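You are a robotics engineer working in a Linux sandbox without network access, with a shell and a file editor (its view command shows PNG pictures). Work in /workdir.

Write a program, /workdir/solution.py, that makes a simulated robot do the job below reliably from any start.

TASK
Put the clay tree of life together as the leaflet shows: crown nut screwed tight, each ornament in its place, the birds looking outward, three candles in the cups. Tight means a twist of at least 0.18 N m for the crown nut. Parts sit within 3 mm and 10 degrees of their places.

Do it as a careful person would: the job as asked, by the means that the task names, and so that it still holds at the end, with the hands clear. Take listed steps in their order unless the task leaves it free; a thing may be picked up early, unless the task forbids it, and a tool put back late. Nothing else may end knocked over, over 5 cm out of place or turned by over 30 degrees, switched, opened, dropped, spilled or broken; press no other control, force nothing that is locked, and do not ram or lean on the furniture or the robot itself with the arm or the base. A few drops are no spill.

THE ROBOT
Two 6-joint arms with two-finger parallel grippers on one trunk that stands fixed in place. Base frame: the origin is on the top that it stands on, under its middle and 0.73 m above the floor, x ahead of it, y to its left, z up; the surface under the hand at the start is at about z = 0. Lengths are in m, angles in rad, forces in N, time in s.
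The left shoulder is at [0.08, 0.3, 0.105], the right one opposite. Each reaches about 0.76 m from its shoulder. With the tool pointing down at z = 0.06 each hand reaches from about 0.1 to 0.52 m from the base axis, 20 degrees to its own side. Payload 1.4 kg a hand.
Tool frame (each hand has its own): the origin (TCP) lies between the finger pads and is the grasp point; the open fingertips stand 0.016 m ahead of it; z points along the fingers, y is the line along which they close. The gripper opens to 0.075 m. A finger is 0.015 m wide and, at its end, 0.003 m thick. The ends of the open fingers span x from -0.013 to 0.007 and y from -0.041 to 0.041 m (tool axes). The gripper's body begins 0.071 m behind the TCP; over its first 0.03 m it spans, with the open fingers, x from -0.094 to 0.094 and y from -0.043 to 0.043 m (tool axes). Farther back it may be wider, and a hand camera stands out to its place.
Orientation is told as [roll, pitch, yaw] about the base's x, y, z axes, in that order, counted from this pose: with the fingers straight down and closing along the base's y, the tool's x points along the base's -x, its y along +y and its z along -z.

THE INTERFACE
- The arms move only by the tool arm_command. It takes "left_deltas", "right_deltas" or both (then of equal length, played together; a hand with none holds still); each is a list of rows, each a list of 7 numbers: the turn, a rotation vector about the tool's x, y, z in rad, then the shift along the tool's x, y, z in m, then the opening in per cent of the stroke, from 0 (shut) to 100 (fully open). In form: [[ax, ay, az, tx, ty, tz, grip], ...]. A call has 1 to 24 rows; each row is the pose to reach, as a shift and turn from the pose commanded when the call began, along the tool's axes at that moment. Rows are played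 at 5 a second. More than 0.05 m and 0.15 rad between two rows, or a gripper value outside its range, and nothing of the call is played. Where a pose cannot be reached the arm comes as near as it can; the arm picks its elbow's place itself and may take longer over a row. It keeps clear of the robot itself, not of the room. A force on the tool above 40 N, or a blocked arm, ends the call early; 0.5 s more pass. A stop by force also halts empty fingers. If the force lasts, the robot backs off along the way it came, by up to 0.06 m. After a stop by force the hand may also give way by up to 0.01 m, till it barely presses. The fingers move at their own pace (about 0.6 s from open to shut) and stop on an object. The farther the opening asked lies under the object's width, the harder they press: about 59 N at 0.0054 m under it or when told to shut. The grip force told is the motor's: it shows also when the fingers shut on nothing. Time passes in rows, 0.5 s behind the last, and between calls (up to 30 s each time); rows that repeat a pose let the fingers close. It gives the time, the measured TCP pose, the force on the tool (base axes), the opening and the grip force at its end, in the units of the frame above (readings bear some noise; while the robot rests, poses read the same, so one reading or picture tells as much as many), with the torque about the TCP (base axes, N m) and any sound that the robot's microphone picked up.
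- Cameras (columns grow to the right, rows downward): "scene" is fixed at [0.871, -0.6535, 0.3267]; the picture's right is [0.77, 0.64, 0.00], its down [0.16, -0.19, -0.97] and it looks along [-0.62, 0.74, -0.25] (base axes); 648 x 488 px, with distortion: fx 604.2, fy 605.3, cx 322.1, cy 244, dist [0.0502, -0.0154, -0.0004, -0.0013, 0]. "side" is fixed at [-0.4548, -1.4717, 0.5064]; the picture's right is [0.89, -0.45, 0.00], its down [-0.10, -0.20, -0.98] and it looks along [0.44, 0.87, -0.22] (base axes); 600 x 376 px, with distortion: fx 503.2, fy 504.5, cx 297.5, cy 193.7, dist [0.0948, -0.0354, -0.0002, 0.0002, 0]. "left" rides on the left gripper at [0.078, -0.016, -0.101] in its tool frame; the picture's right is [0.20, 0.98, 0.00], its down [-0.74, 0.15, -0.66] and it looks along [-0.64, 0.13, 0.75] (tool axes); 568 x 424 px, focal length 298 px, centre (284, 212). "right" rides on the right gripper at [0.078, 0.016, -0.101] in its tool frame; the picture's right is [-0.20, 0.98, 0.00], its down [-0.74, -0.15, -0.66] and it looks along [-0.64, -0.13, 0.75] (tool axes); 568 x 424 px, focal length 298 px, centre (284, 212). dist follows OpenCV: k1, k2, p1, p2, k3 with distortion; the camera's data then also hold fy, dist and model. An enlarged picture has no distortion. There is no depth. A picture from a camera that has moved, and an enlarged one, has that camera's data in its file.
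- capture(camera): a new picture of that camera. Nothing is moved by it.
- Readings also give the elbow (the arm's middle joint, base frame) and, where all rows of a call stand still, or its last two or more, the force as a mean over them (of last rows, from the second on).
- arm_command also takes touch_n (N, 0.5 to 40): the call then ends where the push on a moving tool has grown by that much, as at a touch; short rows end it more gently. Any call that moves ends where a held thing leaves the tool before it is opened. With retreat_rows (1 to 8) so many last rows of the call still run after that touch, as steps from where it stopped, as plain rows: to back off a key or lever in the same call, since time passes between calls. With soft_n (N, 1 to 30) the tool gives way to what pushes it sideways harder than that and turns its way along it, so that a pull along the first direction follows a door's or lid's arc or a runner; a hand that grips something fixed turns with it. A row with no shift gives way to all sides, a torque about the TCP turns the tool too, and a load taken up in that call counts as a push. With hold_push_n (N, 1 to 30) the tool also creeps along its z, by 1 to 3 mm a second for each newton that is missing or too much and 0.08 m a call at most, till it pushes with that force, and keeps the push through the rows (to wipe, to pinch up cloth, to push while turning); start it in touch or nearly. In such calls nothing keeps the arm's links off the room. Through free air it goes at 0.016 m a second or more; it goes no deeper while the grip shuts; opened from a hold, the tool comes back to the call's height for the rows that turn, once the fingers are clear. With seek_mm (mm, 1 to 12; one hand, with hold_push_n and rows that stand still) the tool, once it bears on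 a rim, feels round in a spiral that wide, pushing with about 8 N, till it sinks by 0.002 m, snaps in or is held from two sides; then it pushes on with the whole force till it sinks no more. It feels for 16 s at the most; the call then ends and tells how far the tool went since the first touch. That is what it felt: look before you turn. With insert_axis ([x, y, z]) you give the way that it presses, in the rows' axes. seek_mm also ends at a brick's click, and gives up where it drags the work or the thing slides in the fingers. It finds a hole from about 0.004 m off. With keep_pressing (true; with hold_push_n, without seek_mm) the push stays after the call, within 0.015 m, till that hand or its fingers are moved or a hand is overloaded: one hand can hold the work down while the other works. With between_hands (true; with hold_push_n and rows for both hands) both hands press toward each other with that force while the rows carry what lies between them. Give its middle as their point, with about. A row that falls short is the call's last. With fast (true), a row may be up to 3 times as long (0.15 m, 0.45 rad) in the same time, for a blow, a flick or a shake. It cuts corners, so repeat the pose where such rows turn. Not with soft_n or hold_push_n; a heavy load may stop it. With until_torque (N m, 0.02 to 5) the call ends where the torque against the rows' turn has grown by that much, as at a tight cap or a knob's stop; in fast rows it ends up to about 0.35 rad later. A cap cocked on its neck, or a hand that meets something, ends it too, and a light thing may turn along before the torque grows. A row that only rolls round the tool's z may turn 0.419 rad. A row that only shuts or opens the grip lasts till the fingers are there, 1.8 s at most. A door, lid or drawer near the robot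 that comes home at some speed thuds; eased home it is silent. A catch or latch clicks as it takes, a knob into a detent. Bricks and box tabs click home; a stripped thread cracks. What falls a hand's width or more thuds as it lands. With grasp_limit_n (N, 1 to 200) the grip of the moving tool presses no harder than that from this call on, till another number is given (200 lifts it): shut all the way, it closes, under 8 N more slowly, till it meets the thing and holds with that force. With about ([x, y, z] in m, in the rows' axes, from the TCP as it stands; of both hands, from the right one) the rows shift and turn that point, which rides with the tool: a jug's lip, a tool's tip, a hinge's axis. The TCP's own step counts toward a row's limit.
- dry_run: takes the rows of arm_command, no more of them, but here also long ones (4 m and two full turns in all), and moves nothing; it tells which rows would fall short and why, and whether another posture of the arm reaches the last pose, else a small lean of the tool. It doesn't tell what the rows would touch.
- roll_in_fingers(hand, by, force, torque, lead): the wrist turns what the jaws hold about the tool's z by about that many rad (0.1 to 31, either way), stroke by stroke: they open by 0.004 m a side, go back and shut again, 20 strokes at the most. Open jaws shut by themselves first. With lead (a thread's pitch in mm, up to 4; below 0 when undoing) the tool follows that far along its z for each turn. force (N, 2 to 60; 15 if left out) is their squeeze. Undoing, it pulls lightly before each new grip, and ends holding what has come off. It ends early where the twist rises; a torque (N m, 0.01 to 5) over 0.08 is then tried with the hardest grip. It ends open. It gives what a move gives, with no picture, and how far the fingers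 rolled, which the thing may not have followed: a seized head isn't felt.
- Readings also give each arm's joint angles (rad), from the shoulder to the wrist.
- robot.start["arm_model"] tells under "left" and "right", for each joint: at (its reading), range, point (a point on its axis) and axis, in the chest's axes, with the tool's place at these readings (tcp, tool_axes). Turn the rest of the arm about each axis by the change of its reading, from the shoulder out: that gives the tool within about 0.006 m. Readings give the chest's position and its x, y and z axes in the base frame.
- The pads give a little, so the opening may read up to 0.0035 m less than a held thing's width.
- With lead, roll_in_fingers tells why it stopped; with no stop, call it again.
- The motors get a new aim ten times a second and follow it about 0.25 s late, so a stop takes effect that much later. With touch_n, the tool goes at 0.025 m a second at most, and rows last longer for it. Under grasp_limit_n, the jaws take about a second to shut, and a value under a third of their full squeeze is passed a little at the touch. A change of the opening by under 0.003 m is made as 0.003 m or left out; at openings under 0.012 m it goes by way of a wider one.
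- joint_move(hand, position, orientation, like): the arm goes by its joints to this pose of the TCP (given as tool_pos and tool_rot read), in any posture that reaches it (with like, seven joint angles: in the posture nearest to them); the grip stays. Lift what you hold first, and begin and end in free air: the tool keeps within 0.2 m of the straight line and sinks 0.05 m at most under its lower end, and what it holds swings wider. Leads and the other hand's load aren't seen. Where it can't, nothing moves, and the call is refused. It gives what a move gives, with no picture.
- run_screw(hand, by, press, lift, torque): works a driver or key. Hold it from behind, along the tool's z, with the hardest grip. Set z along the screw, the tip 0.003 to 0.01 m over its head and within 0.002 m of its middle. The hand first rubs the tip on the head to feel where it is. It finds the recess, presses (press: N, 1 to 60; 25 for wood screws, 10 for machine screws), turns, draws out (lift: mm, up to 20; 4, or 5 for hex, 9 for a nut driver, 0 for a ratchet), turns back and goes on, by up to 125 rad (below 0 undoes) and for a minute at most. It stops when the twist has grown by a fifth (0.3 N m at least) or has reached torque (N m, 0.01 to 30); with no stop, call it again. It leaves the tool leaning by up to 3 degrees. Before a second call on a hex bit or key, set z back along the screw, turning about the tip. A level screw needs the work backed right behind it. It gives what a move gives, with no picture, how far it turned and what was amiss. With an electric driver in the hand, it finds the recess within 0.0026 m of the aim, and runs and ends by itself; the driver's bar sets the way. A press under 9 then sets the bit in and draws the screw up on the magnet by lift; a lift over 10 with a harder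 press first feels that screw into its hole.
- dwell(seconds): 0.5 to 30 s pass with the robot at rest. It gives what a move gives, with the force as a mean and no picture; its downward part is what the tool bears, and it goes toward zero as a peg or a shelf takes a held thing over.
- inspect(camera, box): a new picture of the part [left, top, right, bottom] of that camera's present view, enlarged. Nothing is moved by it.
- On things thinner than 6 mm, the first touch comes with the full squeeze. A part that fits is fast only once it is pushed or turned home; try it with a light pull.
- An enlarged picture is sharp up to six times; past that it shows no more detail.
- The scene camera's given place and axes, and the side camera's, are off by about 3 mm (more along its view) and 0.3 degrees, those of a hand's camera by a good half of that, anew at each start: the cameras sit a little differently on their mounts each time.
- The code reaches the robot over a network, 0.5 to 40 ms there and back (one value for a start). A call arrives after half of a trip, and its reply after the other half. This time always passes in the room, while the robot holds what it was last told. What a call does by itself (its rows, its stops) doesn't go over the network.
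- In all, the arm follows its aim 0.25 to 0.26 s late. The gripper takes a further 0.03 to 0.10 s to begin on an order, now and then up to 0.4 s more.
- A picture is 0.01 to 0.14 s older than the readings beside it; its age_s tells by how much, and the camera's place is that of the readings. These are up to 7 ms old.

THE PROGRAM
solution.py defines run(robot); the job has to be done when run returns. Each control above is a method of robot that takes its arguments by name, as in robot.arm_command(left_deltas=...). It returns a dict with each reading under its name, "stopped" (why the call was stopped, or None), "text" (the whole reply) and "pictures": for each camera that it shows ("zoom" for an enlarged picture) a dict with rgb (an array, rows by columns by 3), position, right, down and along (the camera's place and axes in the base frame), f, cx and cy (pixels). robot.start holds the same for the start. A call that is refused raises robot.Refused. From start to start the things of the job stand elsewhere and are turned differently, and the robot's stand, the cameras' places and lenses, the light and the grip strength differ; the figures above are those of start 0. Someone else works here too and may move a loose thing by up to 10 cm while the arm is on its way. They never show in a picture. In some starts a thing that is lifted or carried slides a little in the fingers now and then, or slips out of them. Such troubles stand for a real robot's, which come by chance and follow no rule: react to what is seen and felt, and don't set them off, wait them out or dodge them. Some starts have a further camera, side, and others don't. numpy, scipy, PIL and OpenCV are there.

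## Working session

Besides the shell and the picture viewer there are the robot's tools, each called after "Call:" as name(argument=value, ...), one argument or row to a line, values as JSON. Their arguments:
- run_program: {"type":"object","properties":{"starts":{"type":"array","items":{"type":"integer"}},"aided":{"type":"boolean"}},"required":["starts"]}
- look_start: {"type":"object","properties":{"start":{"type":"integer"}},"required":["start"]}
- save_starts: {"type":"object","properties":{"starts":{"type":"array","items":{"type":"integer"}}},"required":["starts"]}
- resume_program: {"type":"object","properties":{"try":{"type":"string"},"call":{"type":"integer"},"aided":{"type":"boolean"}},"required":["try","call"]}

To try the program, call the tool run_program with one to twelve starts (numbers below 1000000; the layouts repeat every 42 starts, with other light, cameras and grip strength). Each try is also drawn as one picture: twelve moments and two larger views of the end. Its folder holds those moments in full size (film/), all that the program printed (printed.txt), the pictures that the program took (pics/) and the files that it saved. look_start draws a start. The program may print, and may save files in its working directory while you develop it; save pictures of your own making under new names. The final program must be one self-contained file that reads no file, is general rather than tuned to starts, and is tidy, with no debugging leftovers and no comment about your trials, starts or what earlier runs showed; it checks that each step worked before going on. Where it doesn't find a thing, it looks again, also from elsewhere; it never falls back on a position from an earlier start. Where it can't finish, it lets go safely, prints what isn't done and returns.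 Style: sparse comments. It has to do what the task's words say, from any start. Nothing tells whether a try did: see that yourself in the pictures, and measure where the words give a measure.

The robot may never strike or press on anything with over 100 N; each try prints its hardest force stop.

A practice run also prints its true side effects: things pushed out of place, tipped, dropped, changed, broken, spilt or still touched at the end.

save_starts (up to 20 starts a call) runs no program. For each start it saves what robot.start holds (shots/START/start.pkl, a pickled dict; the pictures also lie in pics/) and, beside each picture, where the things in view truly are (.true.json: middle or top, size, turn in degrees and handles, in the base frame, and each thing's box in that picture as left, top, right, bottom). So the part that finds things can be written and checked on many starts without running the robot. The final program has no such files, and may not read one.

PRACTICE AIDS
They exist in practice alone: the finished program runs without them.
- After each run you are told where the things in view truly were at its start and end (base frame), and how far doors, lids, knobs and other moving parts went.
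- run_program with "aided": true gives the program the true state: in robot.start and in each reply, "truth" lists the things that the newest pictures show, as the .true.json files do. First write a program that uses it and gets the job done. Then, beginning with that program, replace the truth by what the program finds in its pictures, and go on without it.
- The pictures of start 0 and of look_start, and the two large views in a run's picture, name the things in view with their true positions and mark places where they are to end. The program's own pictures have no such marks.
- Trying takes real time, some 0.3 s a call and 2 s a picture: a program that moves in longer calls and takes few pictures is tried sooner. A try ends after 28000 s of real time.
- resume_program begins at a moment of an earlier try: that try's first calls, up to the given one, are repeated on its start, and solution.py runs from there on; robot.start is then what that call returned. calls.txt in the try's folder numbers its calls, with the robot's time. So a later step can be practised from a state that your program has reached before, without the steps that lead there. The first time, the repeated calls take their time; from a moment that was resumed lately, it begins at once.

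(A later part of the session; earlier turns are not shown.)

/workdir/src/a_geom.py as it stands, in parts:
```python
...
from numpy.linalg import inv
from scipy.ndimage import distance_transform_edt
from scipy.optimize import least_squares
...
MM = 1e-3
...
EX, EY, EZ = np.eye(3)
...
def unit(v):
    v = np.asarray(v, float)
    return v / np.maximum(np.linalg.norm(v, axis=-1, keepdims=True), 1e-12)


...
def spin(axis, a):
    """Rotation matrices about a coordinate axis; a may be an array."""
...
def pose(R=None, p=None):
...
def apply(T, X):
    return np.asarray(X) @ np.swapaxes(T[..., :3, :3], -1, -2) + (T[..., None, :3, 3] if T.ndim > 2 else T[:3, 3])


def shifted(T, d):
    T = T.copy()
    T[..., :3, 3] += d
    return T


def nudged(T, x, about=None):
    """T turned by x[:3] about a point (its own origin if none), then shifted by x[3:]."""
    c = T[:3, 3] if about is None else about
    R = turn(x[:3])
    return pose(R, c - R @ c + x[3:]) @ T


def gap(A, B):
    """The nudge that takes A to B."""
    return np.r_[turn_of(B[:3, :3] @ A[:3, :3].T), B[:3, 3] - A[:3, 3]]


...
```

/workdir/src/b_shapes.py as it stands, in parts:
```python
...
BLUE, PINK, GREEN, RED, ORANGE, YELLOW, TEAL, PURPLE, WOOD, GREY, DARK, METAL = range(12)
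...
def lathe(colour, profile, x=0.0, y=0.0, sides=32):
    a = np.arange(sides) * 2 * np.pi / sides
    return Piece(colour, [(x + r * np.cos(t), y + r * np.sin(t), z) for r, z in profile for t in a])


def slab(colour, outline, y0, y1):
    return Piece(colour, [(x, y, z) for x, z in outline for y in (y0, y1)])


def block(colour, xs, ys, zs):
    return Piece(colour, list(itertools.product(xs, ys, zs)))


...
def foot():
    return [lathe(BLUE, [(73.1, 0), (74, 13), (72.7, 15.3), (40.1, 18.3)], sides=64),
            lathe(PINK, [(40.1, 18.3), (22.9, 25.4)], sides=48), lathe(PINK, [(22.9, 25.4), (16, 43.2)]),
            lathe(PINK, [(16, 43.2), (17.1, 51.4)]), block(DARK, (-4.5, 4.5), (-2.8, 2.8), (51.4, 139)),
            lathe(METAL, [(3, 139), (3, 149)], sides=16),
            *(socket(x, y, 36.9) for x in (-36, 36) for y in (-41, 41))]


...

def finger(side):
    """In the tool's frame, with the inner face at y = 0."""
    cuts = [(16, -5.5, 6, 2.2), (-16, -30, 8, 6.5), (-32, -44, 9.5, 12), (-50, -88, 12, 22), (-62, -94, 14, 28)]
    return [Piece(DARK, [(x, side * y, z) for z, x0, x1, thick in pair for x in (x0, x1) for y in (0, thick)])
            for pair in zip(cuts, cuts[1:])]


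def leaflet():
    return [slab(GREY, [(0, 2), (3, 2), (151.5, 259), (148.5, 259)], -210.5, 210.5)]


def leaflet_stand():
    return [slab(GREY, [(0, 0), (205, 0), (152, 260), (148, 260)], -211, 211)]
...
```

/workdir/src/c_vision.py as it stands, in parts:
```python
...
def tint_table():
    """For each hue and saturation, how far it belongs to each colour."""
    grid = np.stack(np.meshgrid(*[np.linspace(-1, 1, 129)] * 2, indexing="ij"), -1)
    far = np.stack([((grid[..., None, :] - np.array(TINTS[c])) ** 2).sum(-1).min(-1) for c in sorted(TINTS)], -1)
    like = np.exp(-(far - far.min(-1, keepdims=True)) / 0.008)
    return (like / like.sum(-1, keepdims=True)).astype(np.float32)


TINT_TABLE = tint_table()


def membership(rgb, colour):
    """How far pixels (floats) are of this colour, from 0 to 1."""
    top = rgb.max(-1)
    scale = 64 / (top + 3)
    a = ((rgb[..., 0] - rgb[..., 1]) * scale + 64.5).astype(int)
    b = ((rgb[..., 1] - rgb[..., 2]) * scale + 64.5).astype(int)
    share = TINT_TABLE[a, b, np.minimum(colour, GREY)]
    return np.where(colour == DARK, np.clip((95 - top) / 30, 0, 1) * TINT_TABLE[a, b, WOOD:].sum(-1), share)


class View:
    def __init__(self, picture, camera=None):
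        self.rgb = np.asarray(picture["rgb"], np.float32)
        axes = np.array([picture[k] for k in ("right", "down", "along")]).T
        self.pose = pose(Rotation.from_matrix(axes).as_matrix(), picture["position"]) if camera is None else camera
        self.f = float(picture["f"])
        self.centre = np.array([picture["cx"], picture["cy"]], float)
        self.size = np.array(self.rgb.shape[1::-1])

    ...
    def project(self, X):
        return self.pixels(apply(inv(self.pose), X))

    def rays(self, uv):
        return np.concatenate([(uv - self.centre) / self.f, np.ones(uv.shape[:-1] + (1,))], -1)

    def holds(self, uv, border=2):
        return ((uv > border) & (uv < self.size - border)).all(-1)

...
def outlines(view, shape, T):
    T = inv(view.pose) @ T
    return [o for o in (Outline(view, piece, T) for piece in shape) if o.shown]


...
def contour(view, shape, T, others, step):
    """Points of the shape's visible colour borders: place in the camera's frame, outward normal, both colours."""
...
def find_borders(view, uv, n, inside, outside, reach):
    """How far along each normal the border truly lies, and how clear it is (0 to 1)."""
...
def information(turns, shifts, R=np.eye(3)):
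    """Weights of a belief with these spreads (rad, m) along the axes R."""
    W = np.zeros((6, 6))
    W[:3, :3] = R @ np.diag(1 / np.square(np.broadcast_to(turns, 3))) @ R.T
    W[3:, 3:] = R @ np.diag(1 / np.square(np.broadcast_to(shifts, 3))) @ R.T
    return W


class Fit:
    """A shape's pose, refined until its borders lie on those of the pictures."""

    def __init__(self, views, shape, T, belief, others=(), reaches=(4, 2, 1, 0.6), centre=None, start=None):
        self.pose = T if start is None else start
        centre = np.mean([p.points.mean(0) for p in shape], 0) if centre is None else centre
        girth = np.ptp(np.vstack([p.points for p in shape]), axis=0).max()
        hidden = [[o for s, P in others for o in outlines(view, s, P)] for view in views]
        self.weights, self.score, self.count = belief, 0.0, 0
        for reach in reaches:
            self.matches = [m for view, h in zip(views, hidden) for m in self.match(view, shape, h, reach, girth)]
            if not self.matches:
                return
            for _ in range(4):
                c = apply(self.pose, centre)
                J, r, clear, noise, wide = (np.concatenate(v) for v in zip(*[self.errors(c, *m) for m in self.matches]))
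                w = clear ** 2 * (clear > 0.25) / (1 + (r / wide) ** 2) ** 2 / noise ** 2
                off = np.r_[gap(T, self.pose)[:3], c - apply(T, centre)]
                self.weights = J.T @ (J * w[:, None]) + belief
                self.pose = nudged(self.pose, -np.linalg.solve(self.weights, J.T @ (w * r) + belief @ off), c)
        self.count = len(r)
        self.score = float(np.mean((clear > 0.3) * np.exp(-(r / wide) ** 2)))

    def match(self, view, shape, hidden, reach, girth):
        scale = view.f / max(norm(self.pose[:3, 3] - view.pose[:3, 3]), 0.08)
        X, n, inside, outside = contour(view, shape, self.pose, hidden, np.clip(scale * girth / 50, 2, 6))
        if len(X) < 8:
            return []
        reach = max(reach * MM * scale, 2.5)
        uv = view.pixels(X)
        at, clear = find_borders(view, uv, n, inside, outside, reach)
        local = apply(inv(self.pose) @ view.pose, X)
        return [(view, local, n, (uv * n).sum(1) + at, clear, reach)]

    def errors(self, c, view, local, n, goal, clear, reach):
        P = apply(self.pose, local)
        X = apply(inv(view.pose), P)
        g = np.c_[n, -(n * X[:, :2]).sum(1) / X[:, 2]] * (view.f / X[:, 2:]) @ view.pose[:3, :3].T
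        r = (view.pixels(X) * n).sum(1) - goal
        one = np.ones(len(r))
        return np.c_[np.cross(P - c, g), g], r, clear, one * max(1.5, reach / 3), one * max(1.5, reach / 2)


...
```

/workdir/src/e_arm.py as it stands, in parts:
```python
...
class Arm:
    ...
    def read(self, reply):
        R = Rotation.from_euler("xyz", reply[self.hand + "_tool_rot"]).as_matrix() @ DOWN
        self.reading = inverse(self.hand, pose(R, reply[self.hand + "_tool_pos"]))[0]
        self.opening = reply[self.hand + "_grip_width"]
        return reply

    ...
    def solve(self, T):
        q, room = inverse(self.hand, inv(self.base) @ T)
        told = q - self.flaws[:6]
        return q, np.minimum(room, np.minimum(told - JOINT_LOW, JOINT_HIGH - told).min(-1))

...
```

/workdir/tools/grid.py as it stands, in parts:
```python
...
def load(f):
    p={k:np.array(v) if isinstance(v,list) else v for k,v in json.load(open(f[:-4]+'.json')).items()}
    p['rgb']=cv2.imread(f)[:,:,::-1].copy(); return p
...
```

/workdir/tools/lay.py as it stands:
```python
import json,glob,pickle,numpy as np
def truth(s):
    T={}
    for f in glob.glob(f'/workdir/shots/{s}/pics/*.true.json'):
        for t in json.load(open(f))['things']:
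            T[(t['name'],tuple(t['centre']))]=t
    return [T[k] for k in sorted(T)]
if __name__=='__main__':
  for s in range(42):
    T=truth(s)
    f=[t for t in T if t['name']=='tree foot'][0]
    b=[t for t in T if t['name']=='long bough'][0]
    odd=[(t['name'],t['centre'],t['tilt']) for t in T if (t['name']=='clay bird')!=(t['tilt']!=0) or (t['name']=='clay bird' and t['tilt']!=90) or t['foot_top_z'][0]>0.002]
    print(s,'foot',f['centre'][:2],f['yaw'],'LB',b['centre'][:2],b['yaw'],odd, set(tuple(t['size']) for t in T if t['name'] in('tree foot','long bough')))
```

View /workdir/tmp/m1.png

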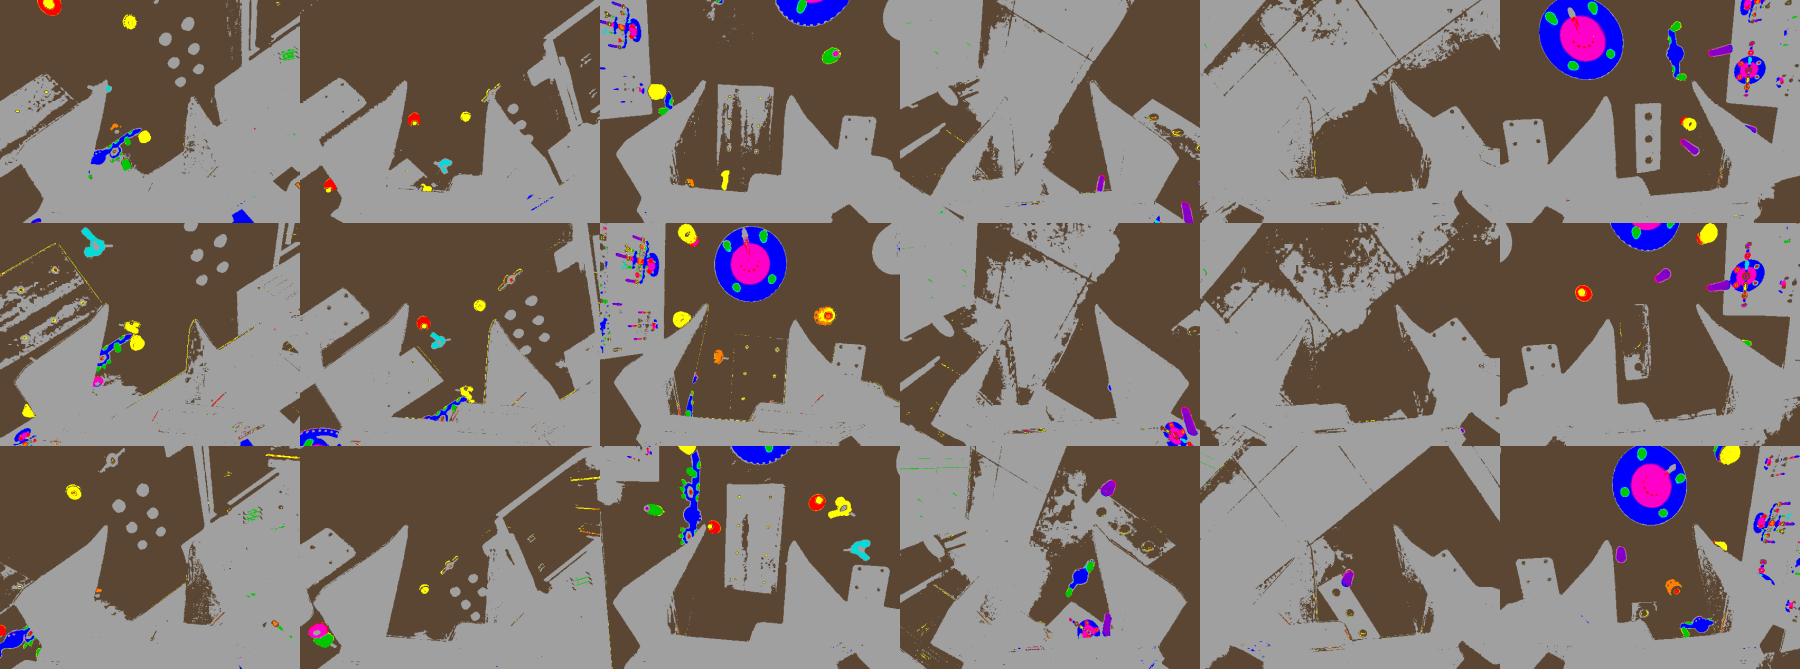

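```bash
cd /workdir; cat runs/014_start35/pics/011_zoom.json; echo; python - <<'E'
import pickle
S=pickle.load(open('/workdir/shots/3/start.pkl','rb'))
p=S['pictures']['left']; print({k:v for k,v in p.items() if k!='rgb'}); print(S['left_tool_pos'],S['left_tool_rot'], list(S.keys()))
E
cat tools/fake.py
```

```text
{"position": [0.198, 0.163, 0.3091], "right": [0.7398, -0.4257, 0.521], "down": [-0.6499, -0.6522, 0.3901], "along": [0.1738, -0.6272, -0.7592], "f": 603.7, "cx": 322.5, "cy": 385.4, "age_s": 0.066}
{'position': array([0.321 , 0.2809, 0.2285]), 'right': array([-0.2099,  0.9777, -0.0114]), 'down': array([0.733 , 0.165 , 0.6599]), 'along': array([ 0.6471,  0.1301, -0.7513]), 'f': 297.6, 'cx': 284.0, 'cy': 212.0, 'age_s': 0.102}
[0.3992, 0.2966, 0.1282] [-0.009, -0.007, 0.007] ['stopped', 'text', 'time_s', 'left_tool_pos', 'left_tool_rot', 'left_ft_force', 'left_wrist_torque', 'left_grip_width', 'left_gripper_force', 'left_joint angles', 'left_elbow', 'right_tool_pos', 'right_tool_rot', 'right_ft_force', 'right_wrist_torque', 'right_grip_width', 'right_gripper_force', 'right_joint angles', 'right_elbow', 'chest position', 'chest axes', 'pictures', 'arm_model']
# kinematic stand-in for the robot, for logic tests. exec after the solution's source.
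import pickle,sys
sys.path.insert(0,'/workdir/tools')
from lay import truth as _truth
_RGB={BLUE:(50,65,140),PINK:(200,55,105),GREEN:(45,115,55),RED:(180,45,38),ORANGE:(215,85,30),YELLOW:(200,180,50),TEAL:(50,135,140),PURPLE:(105,45,150),WOOD:(205,170,115),GREY:(215,215,210),DARK:(35,35,35),METAL:(130,125,115)}
_N={'tree foot':'foot','long bough':'long bough','short bough':'short bough','clay pomegranate':'pomegranate','clay cactus':'cactus','clay flower':['pink flower','orange flower'],'clay bird':['teal bird','yellow bird'],'purple candle':'candle','trunk bead':'bead','crown nut':'crown nut'}
def fake_things(K,s):
    import os
    f=f'/workdir/worlds/{s}.pkl'
    if os.path.exists(f): return [Thing(K[n],T,K[n].colour is None) for n,T in pickle.load(open(f,'rb'))]
    LEAF=pickle.load(open('/workdir/tmp/leaflets.pkl','rb')); LEAF[0]=(np.array([0.54,0,0]),1); LEAF[13]=(np.array([0.54,-0.3,0]),1)
    out=[]; rng=np.random.default_rng(s); cnt={}
    for t in _truth(s):
        n=_N[t['name']]
        if isinstance(n,list): cnt[t['name']]=i=cnt.get(t['name'],s)+1; n=n[i%2]
        k=K[n]; R=spin(2,t['yaw']*DEG)@spin(0,t['tilt']*DEG*(rng.choice([-1,1]) if 'bird' in n else 1))
        out.append(Thing(k,shifted(k.resting(R),[*t['centre'][:2],0])))
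    return out+[Thing(K['leaflet'],pose(None,[*LEAF[s][0][:2],0]),True)]
class Fake:
    class Refused(Exception): pass
    def __init__(f,s,K,seed=0,quiet=False,slip=0.0,shove=0.0):
        f.rng=np.random.default_rng(1000*seed+s); f.K=K; f.things=fake_things(K,s); S=pickle.load(open(f'/workdir/shots/{s}/start.pkl','rb'))
        f.t=0; f.calls=0; f.pics=0; f.arm={}; f.hits=[]; f.events=[]; f.slip=slip; f.shove=shove; f.turned=0
        class NR:
            start=S
            def capture(_,camera): return S
        for h in HANDS:
            a=Arm(NR(),h); a.assume(FLAWS+FLAW_SPREAD*f.rng.normal(size=24)*np.r_[[.5]*3,[.8]*3,[.5]*18]); a.cmd=forward(h,a.reading); a.held=None; f.arm[h]=a
        f.scene=View(S['pictures']['scene'])
        f.start=f.reply(); f.start['pictures']={c:f.capture(c)['pictures'][c] for c in ('left','right','scene')}; f.start['truth']=_truth(s)
    def reply(f,stopped=None):
        r=dict(stopped=stopped,text='',time_s=f.t); f.calls+=1
        for h,a in f.arm.items():
            T=forward(h,a.reading); r[h+'_tool_pos']=T[:3,3].round(4).tolist(); r[h+'_tool_rot']=Rotation.from_matrix(T[:3,:3]@DOWN).as_euler('xyz').round(3).tolist()
            r[h+'_grip_width']=a.opening; r[h+'_ft_force']=r[h+'_mean force']=[0,0,0]; r[h+'_wrist_torque']=[0,0,0]; r[h+'_gripper_force']=0
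        return r
    def render(f,camera,box=None):
        f.pics+=1
        a=f.arm.get(camera); v0=a.wide if a else f.scene; told=forward(camera,a.reading)@a.told_lens if a else v0.pose; true=a.tool@a.lens if a else v0.pose
        z=1 if box is None else v0.size[0]/(box[2]-box[0]); c=v0.centre if box is None else (v0.centre-box[:2])*z
        w,h=v0.size; pic=dict(rgb=np.zeros((h//2,w//2,3)),position=told[:3,3],right=told[:3,0],down=told[:3,1],along=told[:3,2],f=v0.f*z/2,cx=c[0]/2,cy=c[1]/2)
        v=View(pic,true); rays=v.rays(np.stack(np.meshgrid(np.arange(w//2)+.5,np.arange(h//2)+.5),-1)).astype(np.float32)
        im=np.zeros((h//2,w//2,3),np.float32)+(170,122,78); near=np.zeros(im.shape[:2],np.float32)
        for sh,T in [(leaflet() if t.kind.name=='leaflet' else t.kind.shape,t.pose) for t in f.things]+(a.fingers() if a else []):
            for o in outlines(v,sh,T):
                if not o.whole and o.colour!=DARK: continue
                m=np.zeros(near.shape,np.uint8); cv2.fillConvexPoly(m,np.clip((o.polygon-.5)*8,-1e6,1e6).round().astype(np.int32),1,shift=3); i=np.nonzero(m)
                if not len(i[0]): continue
                d=(rays[i]@o.front.astype(np.float32)).min(1); k=(d>near[i])&(d>(rays[i]@o.back.astype(np.float32)).max(1)); i=(i[0][k],i[1][k]); near[i]=d[k]; im[i]=_RGB[o.colour]
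        im=cv2.resize(im,(int(w),int(h)),interpolation=cv2.INTER_LINEAR)
        return dict(pic,rgb=im.astype(np.uint8),f=v0.f*z,cx=c[0],cy=c[1],**({} if a else dict(dist=[0]*5,fy=v0.f*z)))
    def capture(f,camera): return dict(pictures={camera:f.render(camera)})
    def inspect(f,camera,box): return dict(pictures={'zoom':f.render(camera,np.array(box,float))})
    def dwell(f,seconds): f.t+=seconds; return f.reply()
    def carry(f,thing,T):
        D=T@inv(thing.pose)
        for t in f.things:
            if t.carried_by(thing): t.pose=D@t.pose
    def seats(f,thing):
        for t in f.things:
            n=t.kind.name
            if t is thing or t.carried_by(thing): continue
            m=thing.kind.name
            if m in('long bough','bead','short bough','crown nut'):
                if n=='foot': yield t,t.pose@pose(None,[0,0,{'long bough':.0514,'bead':.0774,'short bough':.1134,'crown nut':.1394}[m]])
            elif m=='candle':
                for p in {'long bough':[(.135,0,.038),(-.135,0,.038)],'crown nut':[(0,0,.018)]}.get(n,[]): yield t,t.pose@pose(None,p)
            elif m!='foot':
                for p in {'foot':[(x,y,.0219) for x in(-.036,.036) for y in(-.041,.041)],'long bough':[(.09,0,.0188),(-.09,0,.0188)],'short bough':[(.052,0,.0265),(-.052,0,.0265)]}.get(n,[]): yield t,t.pose@pose(None,p)
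    def release(f,a,dropped=False):
        t=a.held[0]; a.held=None; t.host=None
        for host,S in f.seats(t):
            e=t.pose[:3,3]-S[:3,3]
            if norm(e[:2])<0.003 and -0.006<e[2]<(0.1 if t.kind.name in('long bough','bead','short bough') else 0.012) and t.pose[2,2]>0.97:
                yaw=heading(t.pose)
                if 'bough' in t.kind.name: yaw=heading(S)+np.clip(wrap(2*(yaw-heading(S)))/2,-.15,.15)+(np.pi if abs(wrap(yaw-heading(S)))>1.6 else 0)
                f.carry(t,pose(spin(2,yaw),S[:3,3])); t.host=host; f.events.append(('seated',t.kind.name,(e*1e3).round(1).tolist())); return
        low=apply(t.pose,t.kind.points)[:,2].min(); c=t.centre
        if low>0.01: f.events.append(('DROP',t.kind.name,round(low,3))); c=c+f.rng.normal(size=3)*0.02*(t.kind.radius<0.05)
        else: f.events.append(('table',t.kind.name,round(low,4)))
        up=t.pose[2,:3]; k=t.kind
        if k.round and k.shank>0.012 and (low>0.01 or up[2]<0.999): u=unit([up[0]+1e-3,up[1],0])*.98+[0,0,-.1 if up[2]<0 else .1]
        elif 'bird' in k.name: u=EY*np.sign(up[1]+1e-9)
        else: u=EZ if up[2]>0.7 else unit([up[0],up[1],0])
        R=swing(t.pose[:3,:3]@unit(u),EZ)@t.pose[:3,:3]; f.carry(t,shifted(k.resting(R),[c[0],c[1],0]))
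    def go(f,a,T,grip=None):
        q,room=inverse(a.hand,T); q=np.clip(q,JOINT_LOW,JOINT_HIGH); lag=FRICTION_LAG; q=q+f.rng.normal(size=6)*6e-4*(np.abs(T-a.cmd).max()>1e-9); a.cmd=T
        a.reading=np.clip(a.reading,q-lag,q+lag); stop=None
        if a.held:
            t,G=a.held; before=heading(t.pose); f.carry(t,a.tool@G)
            if t.kind.name=='crown nut' and t.host: f.turned+=wrap(before-heading(t.pose))
            if f.rng.random()<f.slip and a.tool[2,3]>0.06:
                if f.rng.random()<0.3: f.release(a,True); a.opening=0; stop='the held thing left the tool'
                else: a.held=(t,nudged(G,f.rng.normal(size=6)*[0,.08,0,.002,0,.002],np.zeros(3))); f.events.append(('slid',t.kind.name))
        elif grip and f.rng.random()<f.shove:
            t=min([t for t in f.things if not t.fixed and t.host is None],key=lambda t:norm(t.centre-a.tool[:3,3]))
            for _ in range(20):
                P=nudged(t.pose,np.r_[0,0,f.rng.normal()*.3,f.rng.uniform(-.07,.07,2),0]); X=apply(P,t.kind.balls)
                if norm(t.centre-a.tool[:3,3])>0.1 and 0.1<P[0,3]<0.5 and distances([u for u in f.things if not u.carried_by(t)],X[None],0.)[0]>0.015: f.carry(t,P); f.events.append(('shoved',t.kind.name)); break
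        if grip is not None:
            w=grip*STROKE/100
            if a.held and w>a.opening+0.001: f.release(a)
            if not a.held and w<a.opening:
                for t in f.things:
                    if t.fixed: continue
                    X=apply(inv(a.tool)@t.pose,t.kind.field.skin); k=(X[:,2]<0.016)&(X[:,2]>-0.02)&(X[:,0]<0.007)&(X[:,0]>-0.006-(0.016-X[:,2])*0.76)&(np.abs(X[:,1])<a.opening/2+.001)
                    if k.sum()>3 and np.ptp(X[k,1])>w:
                        w=np.ptp(X[k,1])-0.001; off=(X[k,1].max()+X[k,1].min())/2
                        if t.host is None: f.carry(t,shifted(t.pose,-off*a.tool[:3,1]))
                        a.held=(t,inv(a.tool)@t.pose); f.events.append(('grip',t.kind.name,round(off*1e3,1))); break
            if not a.held or w>a.opening-0.1: a.opening=max(w,a.opening) if (a.held and grip==0 and w==0) else w
        others=[t for t in f.things if not(a.held and t.carried_by(a.held[0]))]
        X,r=a.balls(a.q,a.opening); r=r-np.where(r>0.006,0.005,0)
        for t in others:
            d=distances([t],X[None],r)[0]
            if d<-0.0015: f.hits.append((round(f.t,1),a.hand,t.kind.name,round(d,4)))
        if (X[:,2]-r).min()<-0.002: f.hits.append((round(f.t,1),a.hand,'table',round((X[:,2]-r).min(),4)))
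        return stop
    def arm_command(f,left_deltas=None,right_deltas=None,**kw):
        stop=None
        for h,rows in (('left',left_deltas),('right',right_deltas)):
            if rows is None: continue
            a=f.arm[h]; rows=np.array(rows); T0=a.cmd; P=[np.eye(4)]+[pose(turn(r[:3]),r[3:6]) for r in rows]
            if not 1<=len(rows)<=24 or any(norm(gap(A,B)[:3])>(0.45 if kw.get('fast') else 0.15) or norm(gap(A,B)[3:])>(0.15 if kw.get('fast') else 0.05) for A,B in zip(P,P[1:])): raise f.Refused('row too long')
            for D,r in zip(P[1:],rows):
                f.t+=0.2; stop=f.go(a,T0@D,r[6])
                if stop: break
        f.t+=0.5; return f.reply(stop)
    def joint_move(f,hand,position,orientation,like=None):
        f.t+=2.5; f.go(f.arm[hand],pose(Rotation.from_euler('xyz',orientation).as_matrix()@DOWN,position)); return f.reply()
```

```bash
cd /workdir; python - <<'E'
s=open('src/c_vision.py').read()
s=s.replace('''TINT_TABLE = tint_table()


def membership(rgb, colour):
    """How far pixels (floats) are of this colour, from 0 to 1."""
    top = rgb.max(-1)
    scale = 64 / (top + 3)
    a = ((rgb[..., 0] - rgb[..., 1]) * scale + 64.5).astype(int)
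    b = ((rgb[..., 1] - rgb[..., 2]) * scale + 64.5).astype(int)
    share = TINT_TABLE[a, b, np.minimum(colour, GREY)]
    return np.where(colour == DARK, np.clip((95 - top) / 30, 0, 1) * TINT_TABLE[a, b, WOOD:].sum(-1), share)
''','''def likeness_table():
    """How well one colour may pass for another in shade or glare; the last row is for no colour."""
    table = np.diag(np.arange(METAL + 2) < WOOD).astype(float)
    for a, b, share in ((ORANGE, YELLOW, 0.5), (ORANGE, RED, 0.5), (PINK, RED, 0.5), (GREEN, TEAL, 0.3), (BLUE, PURPLE, 0.3)):
        table[a, b] = table[b, a] = share
    return table


TINT_TABLE, ALIKE = tint_table(), likeness_table()


def tint(rgb):
    scale = 64 / (rgb.max(-1) + 3)
    return tuple(((rgb[..., k] - rgb[..., k + 1]) * scale + 64.5).astype(int) for k in (0, 1))


def membership(rgb, colour):
    """How far pixels (floats) are of this colour, from 0 to 1."""
    a, b = tint(rgb)
    share = TINT_TABLE[a, b, np.minimum(colour, GREY)]
    return np.where(colour == DARK, np.clip((95 - rgb.max(-1)) / 30, 0, 1) * TINT_TABLE[a, b, WOOD:].sum(-1), share)
''')
s=s.replace('''    def __init__(self, picture, camera=None):
        self.rgb = np.asarray(picture["rgb"], np.float32)
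        axes = np.array([picture[k] for k in ("right", "down", "along")]).T
        self.pose = pose(Rotation.from_matrix(axes).as_matrix(), picture["position"]) if camera is None else camera
''','''    """A picture with its camera. Slack is how far (m) things may show off their true places."""

    def __init__(self, picture):
        self.rgb = np.asarray(picture["rgb"], np.float32)
        axes = np.array([picture[k] for k in ("right", "down", "along")]).T
        self.pose, self.slack = pose(Rotation.from_matrix(axes).as_matrix(), picture["position"]), 5e-5
''')
s=s.replace('''    def holds(self, uv, border=2):''','''    def direction(self, uv):
        return unit(self.rays(uv) @ self.pose[:3, :3].T)

    def scale(self, X):
        """Pixels to the metre at a point."""
        return self.f / max(apply(inv(self.pose), X)[2], 0.06)

    def holds(self, uv, border=2):''')
i=s.index('class Fit:')
s=s[:i]+'''class Fit:
    """A shape's pose, refined until its borders lie on those of the pictures.
    Each view may also slip sideways by its slack, and show all borders a little too far out or in."""

    def __init__(self, views, kind, T, belief, others=(), reaches=(4, 2, 1, 0.6), start=None):
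        self.pose, self.slips = T if start is None else start, np.zeros((len(views), 3))
        self.weights, self.score = belief, 0.0
        hidden = [[o for s, P in others for o in outlines(view, s, P)] for view in views]
        prior = block_diag(belief, *(np.diag(1 / np.square([v.slack, v.slack, 1.5e-4])) for v in views))
        for reach in reaches:
            matches = [m for k, view in enumerate(views) for m in self.match(k, view, kind, hidden[k], reach)]
            if not matches:
                return
            for _ in range(4):
                c = apply(self.pose, kind.centre)
                J, r, clear, noise, wide = (np.concatenate(v) for v in zip(*[self.errors(c, *m) for m in matches]))
                w = clear ** 2 * (clear > 0.25) / (1 + (r / wide) ** 2) ** 2 / noise ** 2
                off = np.r_[gap(T, self.pose)[:3], c - apply(T, kind.centre), self.slips.ravel()]
                spread = inv(J.T @ (J * w[:, None]) + prior)
                step = -spread @ (J.T @ (w * r) + prior @ off)
                self.pose, self.slips = nudged(self.pose, step[:6], c), self.slips + step[6:].reshape(-1, 3)
        self.weights = inv(spread[:6, :6])
        self.score = float(np.sum((clear > 0.3) * np.exp(-(r / wide) ** 2)) / (len(r) + 8))

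    def match(self, k, view, kind, hidden, reach):
        scale = view.scale(apply(self.pose, kind.centre))
        X, n, inside, outside = contour(view, kind.shape, self.pose, hidden, np.clip(scale * kind.radius / 30, 2, 6))
        if len(X) < 8:
            return []
        reach = max(reach * MM * scale, 2.5)
        uv = view.pixels(X) + scale * self.slips[k, :2]
        at, clear = find_borders(view, uv, n, inside, outside, reach)
        slip = np.zeros((len(X), self.slips.size))
        slip[:, 3 * k:3 * k + 3] = scale * np.c_[n, np.ones(len(X))]
        return [(view, apply(inv(self.pose) @ view.pose, X), n, slip, (uv * n).sum(1) + at, clear, reach)]

    def errors(self, c, view, local, n, slip, goal, clear, reach):
        P = apply(self.pose, local)
        X = apply(inv(view.pose), P)
        g = np.c_[n, -(n * X[:, :2]).sum(1) / X[:, 2]] * (view.f / X[:, 2:]) @ view.pose[:3, :3].T
        r = (view.pixels(X) * n).sum(1) + slip @ self.slips.ravel() - goal
        one = np.ones(len(r))
        return np.c_[np.cross(P - c, g), g, slip], r, clear, one * max(1.5, reach / 3), one * max(1.5, reach / 2)


# ---------------------------------------------------------------- finding things

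def painted(view, items, shrink):
    """The colour that each pixel of a shrunk picture should have, or -1; items are shapes with their poses."""
    canvas = np.full(view.size[::-1] // shrink, -1, np.int16)
    shown = [o for shape, T in items for o in outlines(view, shape, T) if o.whole]
    for o in sorted(shown, key=lambda o: -(view.rays(o.polygon.mean(0)) @ o.front).min() ** -1):
        cv2.fillConvexPoly(canvas, np.round((o.polygon / shrink - 0.5) * 8).astype(np.int32), int(o.colour), shift=3)
    return canvas


def grown(mask, radius):
    return cv2.distanceTransform((~mask).astype(np.uint8), cv2.DIST_L2, 3) <= radius


class Patch:
    """Coloured pixels that hang together in a shrunk picture."""

    def __init__(self, view, shrink, colours, covered, mask):
        self.view, self.shrink, self.colours, self.covered, self.mask = view, shrink, colours, covered, mask
        self.pixels = (np.argwhere(mask)[:, ::-1] + 0.5) * shrink
        self.middle = self.pixels.mean(0)
        self.point = meet([view], [self.middle], 0.018)
        self.area = len(self.pixels) * (shrink / view.scale(self.point)) ** 2

    def might_be(self, kind):
        share = ALIKE[kind.colour, self.colours[self.mask]].mean()
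        return share > 0.25 and 0.18 < self.area / kind.area < 3.5

    def match(self, kind, T, rounds=2):
        """How well a kind in this pose covers the patch once shifted onto it, and where its middle then shows."""
        canvas = painted(self.view, [(kind.shape, T)], self.shrink)
        v, u = np.nonzero(canvas >= 0)
        own, shift = canvas[v, u], np.zeros(2)
        for again in range(rounds, -1, -1):
            x, y = u + round(shift[0]), v + round(shift[1])
            i = np.flatnonzero((x >= 0) & (y >= 0) & (x < canvas.shape[1]) & (y < canvas.shape[0]))
            inside = self.mask[y[i], x[i]].sum()
            i = i[~self.covered[y[i], x[i]] & (own[i] < WOOD)]
            if again and len(i):
                shift = self.middle / self.shrink - 0.5 - [u[i].mean(), v[i].mean()]
        score = ALIKE[own[i], self.colours[y[i], x[i]]].sum() / max(len(i) + len(self.pixels) - inside, 1)
        return score, self.view.project(apply(T, kind.centre)) + shift * self.shrink


def find_patches(view, known, screens, shrink, scale):
    """The patches that neither known things explain nor screens cover, the largest first."""
    size = view.size // shrink
    rgb = view.rgb[shrink // 2::shrink, shrink // 2::shrink][:size[1], :size[0]]
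    colours = np.where(rgb.max(-1) > 28, TINT_TABLE[tint(rgb)].argmax(-1), GREY)
    reach, expected = scale * MM / shrink, painted(view, known, shrink)
    covered = grown(painted(view, screens, shrink) >= 0, 2 * reach)
    for colour in range(WOOD):
        covered |= grown(ALIKE[expected, colour] >= 0.5, 7 * reach) & (colours == colour)
    spare = (colours < WOOD) & ~covered
    spare &= grown(~grown(~spare, max(reach, 1)), 2 * reach + 1)
    count, labels = cv2.connectedComponents(grown(spare, 1.5 * reach).astype(np.uint8))
    masks = [spare & (labels == k) for k in range(1, count)]
    found = [Patch(view, shrink, colours, covered, mask) for mask in masks if mask.sum() > 12]
    return sorted((p for p in found if p.area > 1e-4), key=lambda p: -p.area)


def meet(views, pixels, height):
    """The point nearest to the pixels' rays; the height only settles what they leave open."""
    A, b = 0.01 * np.outer(EZ, EZ), 0.01 * height * EZ
    for view, uv in zip(views, pixels):
        across = np.eye(3) - np.outer(view.direction(uv), view.direction(uv))
        A, b = A + across, b + across @ view.pose[:3, 3]
    return np.linalg.solve(A + 1e-9 * np.eye(3), b)


def recognise(patches, kinds, others):
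    """The kind and pose that best explain patches of one thing in one or more views, after their score."""
    views, guesses, best = [p.view for p in patches], [], (0.0, None, None)
    for kind in kinds:
        for rest in kind.attitudes:
            height = apply(rest, kind.centre)[2]
            T = shifted(rest, meet(views, [p.middle for p in patches], height) - height * EZ)
            scores, pixels = zip(*[p.match(kind, T) for p in patches])
            T = shifted(T, meet(views, pixels, height) - apply(T, kind.centre))
            guesses.append((np.mean(scores) + 0.02 * (rest[2, 2] > 0.99), kind, T))
    tried = []
    for _, kind, T in sorted(guesses, key=lambda g: -g[0]):
        if len(tried) < 4 and not any(k is kind and kind.apart(T, other) < 0.5 for k, other in tried):
            tried.append((kind, T))
            belief = information([0.1, 0.1, 0.3], [0.01, 0.01, 0.001 if len(views) == 1 else 0.01])
            fit = Fit(views, kind, T, belief, others, (12, 8, 5, 3, 2, 1) if kind.radius > 0.05 else (5, 3, 2, 1))
            score = 0.65 * np.mean([p.match(kind, fit.pose)[0] for p in patches]) + 0.35 * fit.score
            best = max(best, (score, kind, fit.pose), key=lambda b: b[0])
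    return best


def find_board(views, masks, corners, places):
    """Where a pale board with these corners stands; places are tried first, masks tell where the hand shows."""
    share = np.linspace(0.08, 0.92, 7)[:, None, None]
    sides = np.roll(corners, -1, 0) - corners
    rim = (corners + share * sides).reshape(-1, 3)
    outward = np.tile(unit(np.roll(sides, 1, 0)), (len(share), 1))

    def scores(poses, offset):
        total, count = 0.0, 0.3
        X = apply(poses, np.vstack([rim - offset * outward, rim + offset * outward]))
        for view, mask in zip(views, masks):
            local = apply(inv(view.pose), X)
            uv = view.pixels(local)
            at = np.clip(uv, 0, view.size - 1).astype(int)
            seen = view.holds(uv) & (local[..., 2] > 0.1) & (local[..., 2] < 0.7) & ~mask[at[..., 1], at[..., 0]]
            inner, outer = np.split(view.rgb.min(-1)[at[..., 1], at[..., 0]], 2, axis=1)
            seen = np.logical_and(*np.split(seen, 2, axis=1))
            total, count = total + seen * np.clip(7 * (inner - outer) / (inner + outer + 1), -1, 1), count + seen
        return (total / count).mean(1)

    best = places[np.argmax(scores(places, 0.008))]
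    for step, offset in ((0.003, 0.005), (0.001, 0.003)):
        x = np.array(list(itertools.product(range(-4, 5), repeat=3))) * step
        poses = pose(spin(2, 4 * x[:, 2]) @ best[:3, :3], best[:3, 3] + x * [1, 1, 0])
        found = scores(poses, offset)
        best = poses[np.argmax(found)]
    return found.max(), best
'''
open('src/c_vision.py','w').write(s)

s=open('src/a_geom.py').read()
s=s.replace("from scipy.ndimage","from scipy.linalg import block_diag\nfrom scipy.ndimage")
open('src/a_geom.py','w').write(s)

s=open('src/b_shapes.py').read()
s=s.replace('''def finger(side):
    """In the tool's frame, with the inner face at y = 0."""
    cuts = [(16, -5.5, 6, 2.2), (-16, -30, 8, 6.5), (-32, -44, 9.5, 12), (-50, -88, 12, 22), (-62, -94, 14, 28)]
''','''def finger(side):
    """A little oversize, in the tool's frame, with the inner face at y = 0."""
    cuts = [(17.5, -7, 7.5, 3.7), (-16, -32, 9.5, 8), (-32, -47, 11, 13.5), (-50, -90, 13.5, 24), (-62, -96, 15, 30)]
''')
s=s.replace('''def leaflet():
    return [slab(GREY, [(0, 2), (3, 2), (151.5, 259), (148.5, 259)], -210.5, 210.5)]


def leaflet_stand():''','''def palm():
    return [block(DARK, (-97, 5), (-52, 52), (-85, -61))]


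def leaflet():''')
s=s.replace("lathe(PINK, [(16, 43.2), (17.1, 51.4)]), block(DARK, (-4.5, 4.5), (-2.8, 2.8), (51.4, 139))","lathe(PINK, [(16, 43.2), (17.1, 51)]), block(DARK, (-4.5, 4.5), (-2.8, 2.8), (51, 139))")
open('src/b_shapes.py','w').write(s)
E
grep -n "rests" src/*.py | head -20
```

```text
src/b_shapes.py:46:    """Ribs round the z axis; the profile gives their crests."""
src/d_world.py:63:    def __init__(self, name, shape, colour=None, cell=1.0, copies=1, ribs=0, holds=(), rests=(0,), shank=0.0, squeeze=25):
src/d_world.py:74:        self.rests = [self.resting(spin(0, tilt * DEG)) for tilt in rests]
src/d_world.py:106:        Kind("bead", bead(), ORANGE, copies=24, holds=grips((0, 0, 21), 34, any_way, (2, 8)), rests=(0, 90)),
src/d_world.py:107:        Kind("crown nut", nut(), YELLOW, copies=24, holds=grips((0, 0, 25), 30, any_way, (2, 8)), rests=(0, 90, 180), shank=10),
src/d_world.py:108:        Kind("candle", candle(), PURPLE, copies=24, rests=(0, 90), shank=16,
src/d_world.py:110:        Kind("pomegranate", pomegranate(), RED, holds=grips((0, 0, 26.6), 28, any_way, (3, 8)), rests=(0, 90, 60), **ornament),
src/d_world.py:111:        Kind("cactus", cactus(), GREEN, ribs=12, holds=grips((0, 0, 33), 24.5, any_way, (3, 8)), rests=(0, 90), **ornament)]
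src/d_world.py:114:                          rests=(0, 60, 90, 180), **ornament))
src/d_world.py:116:        kinds.append(Kind(name, bird(colour), colour, holds=perch, rests=(90, -90), shank=15))
```

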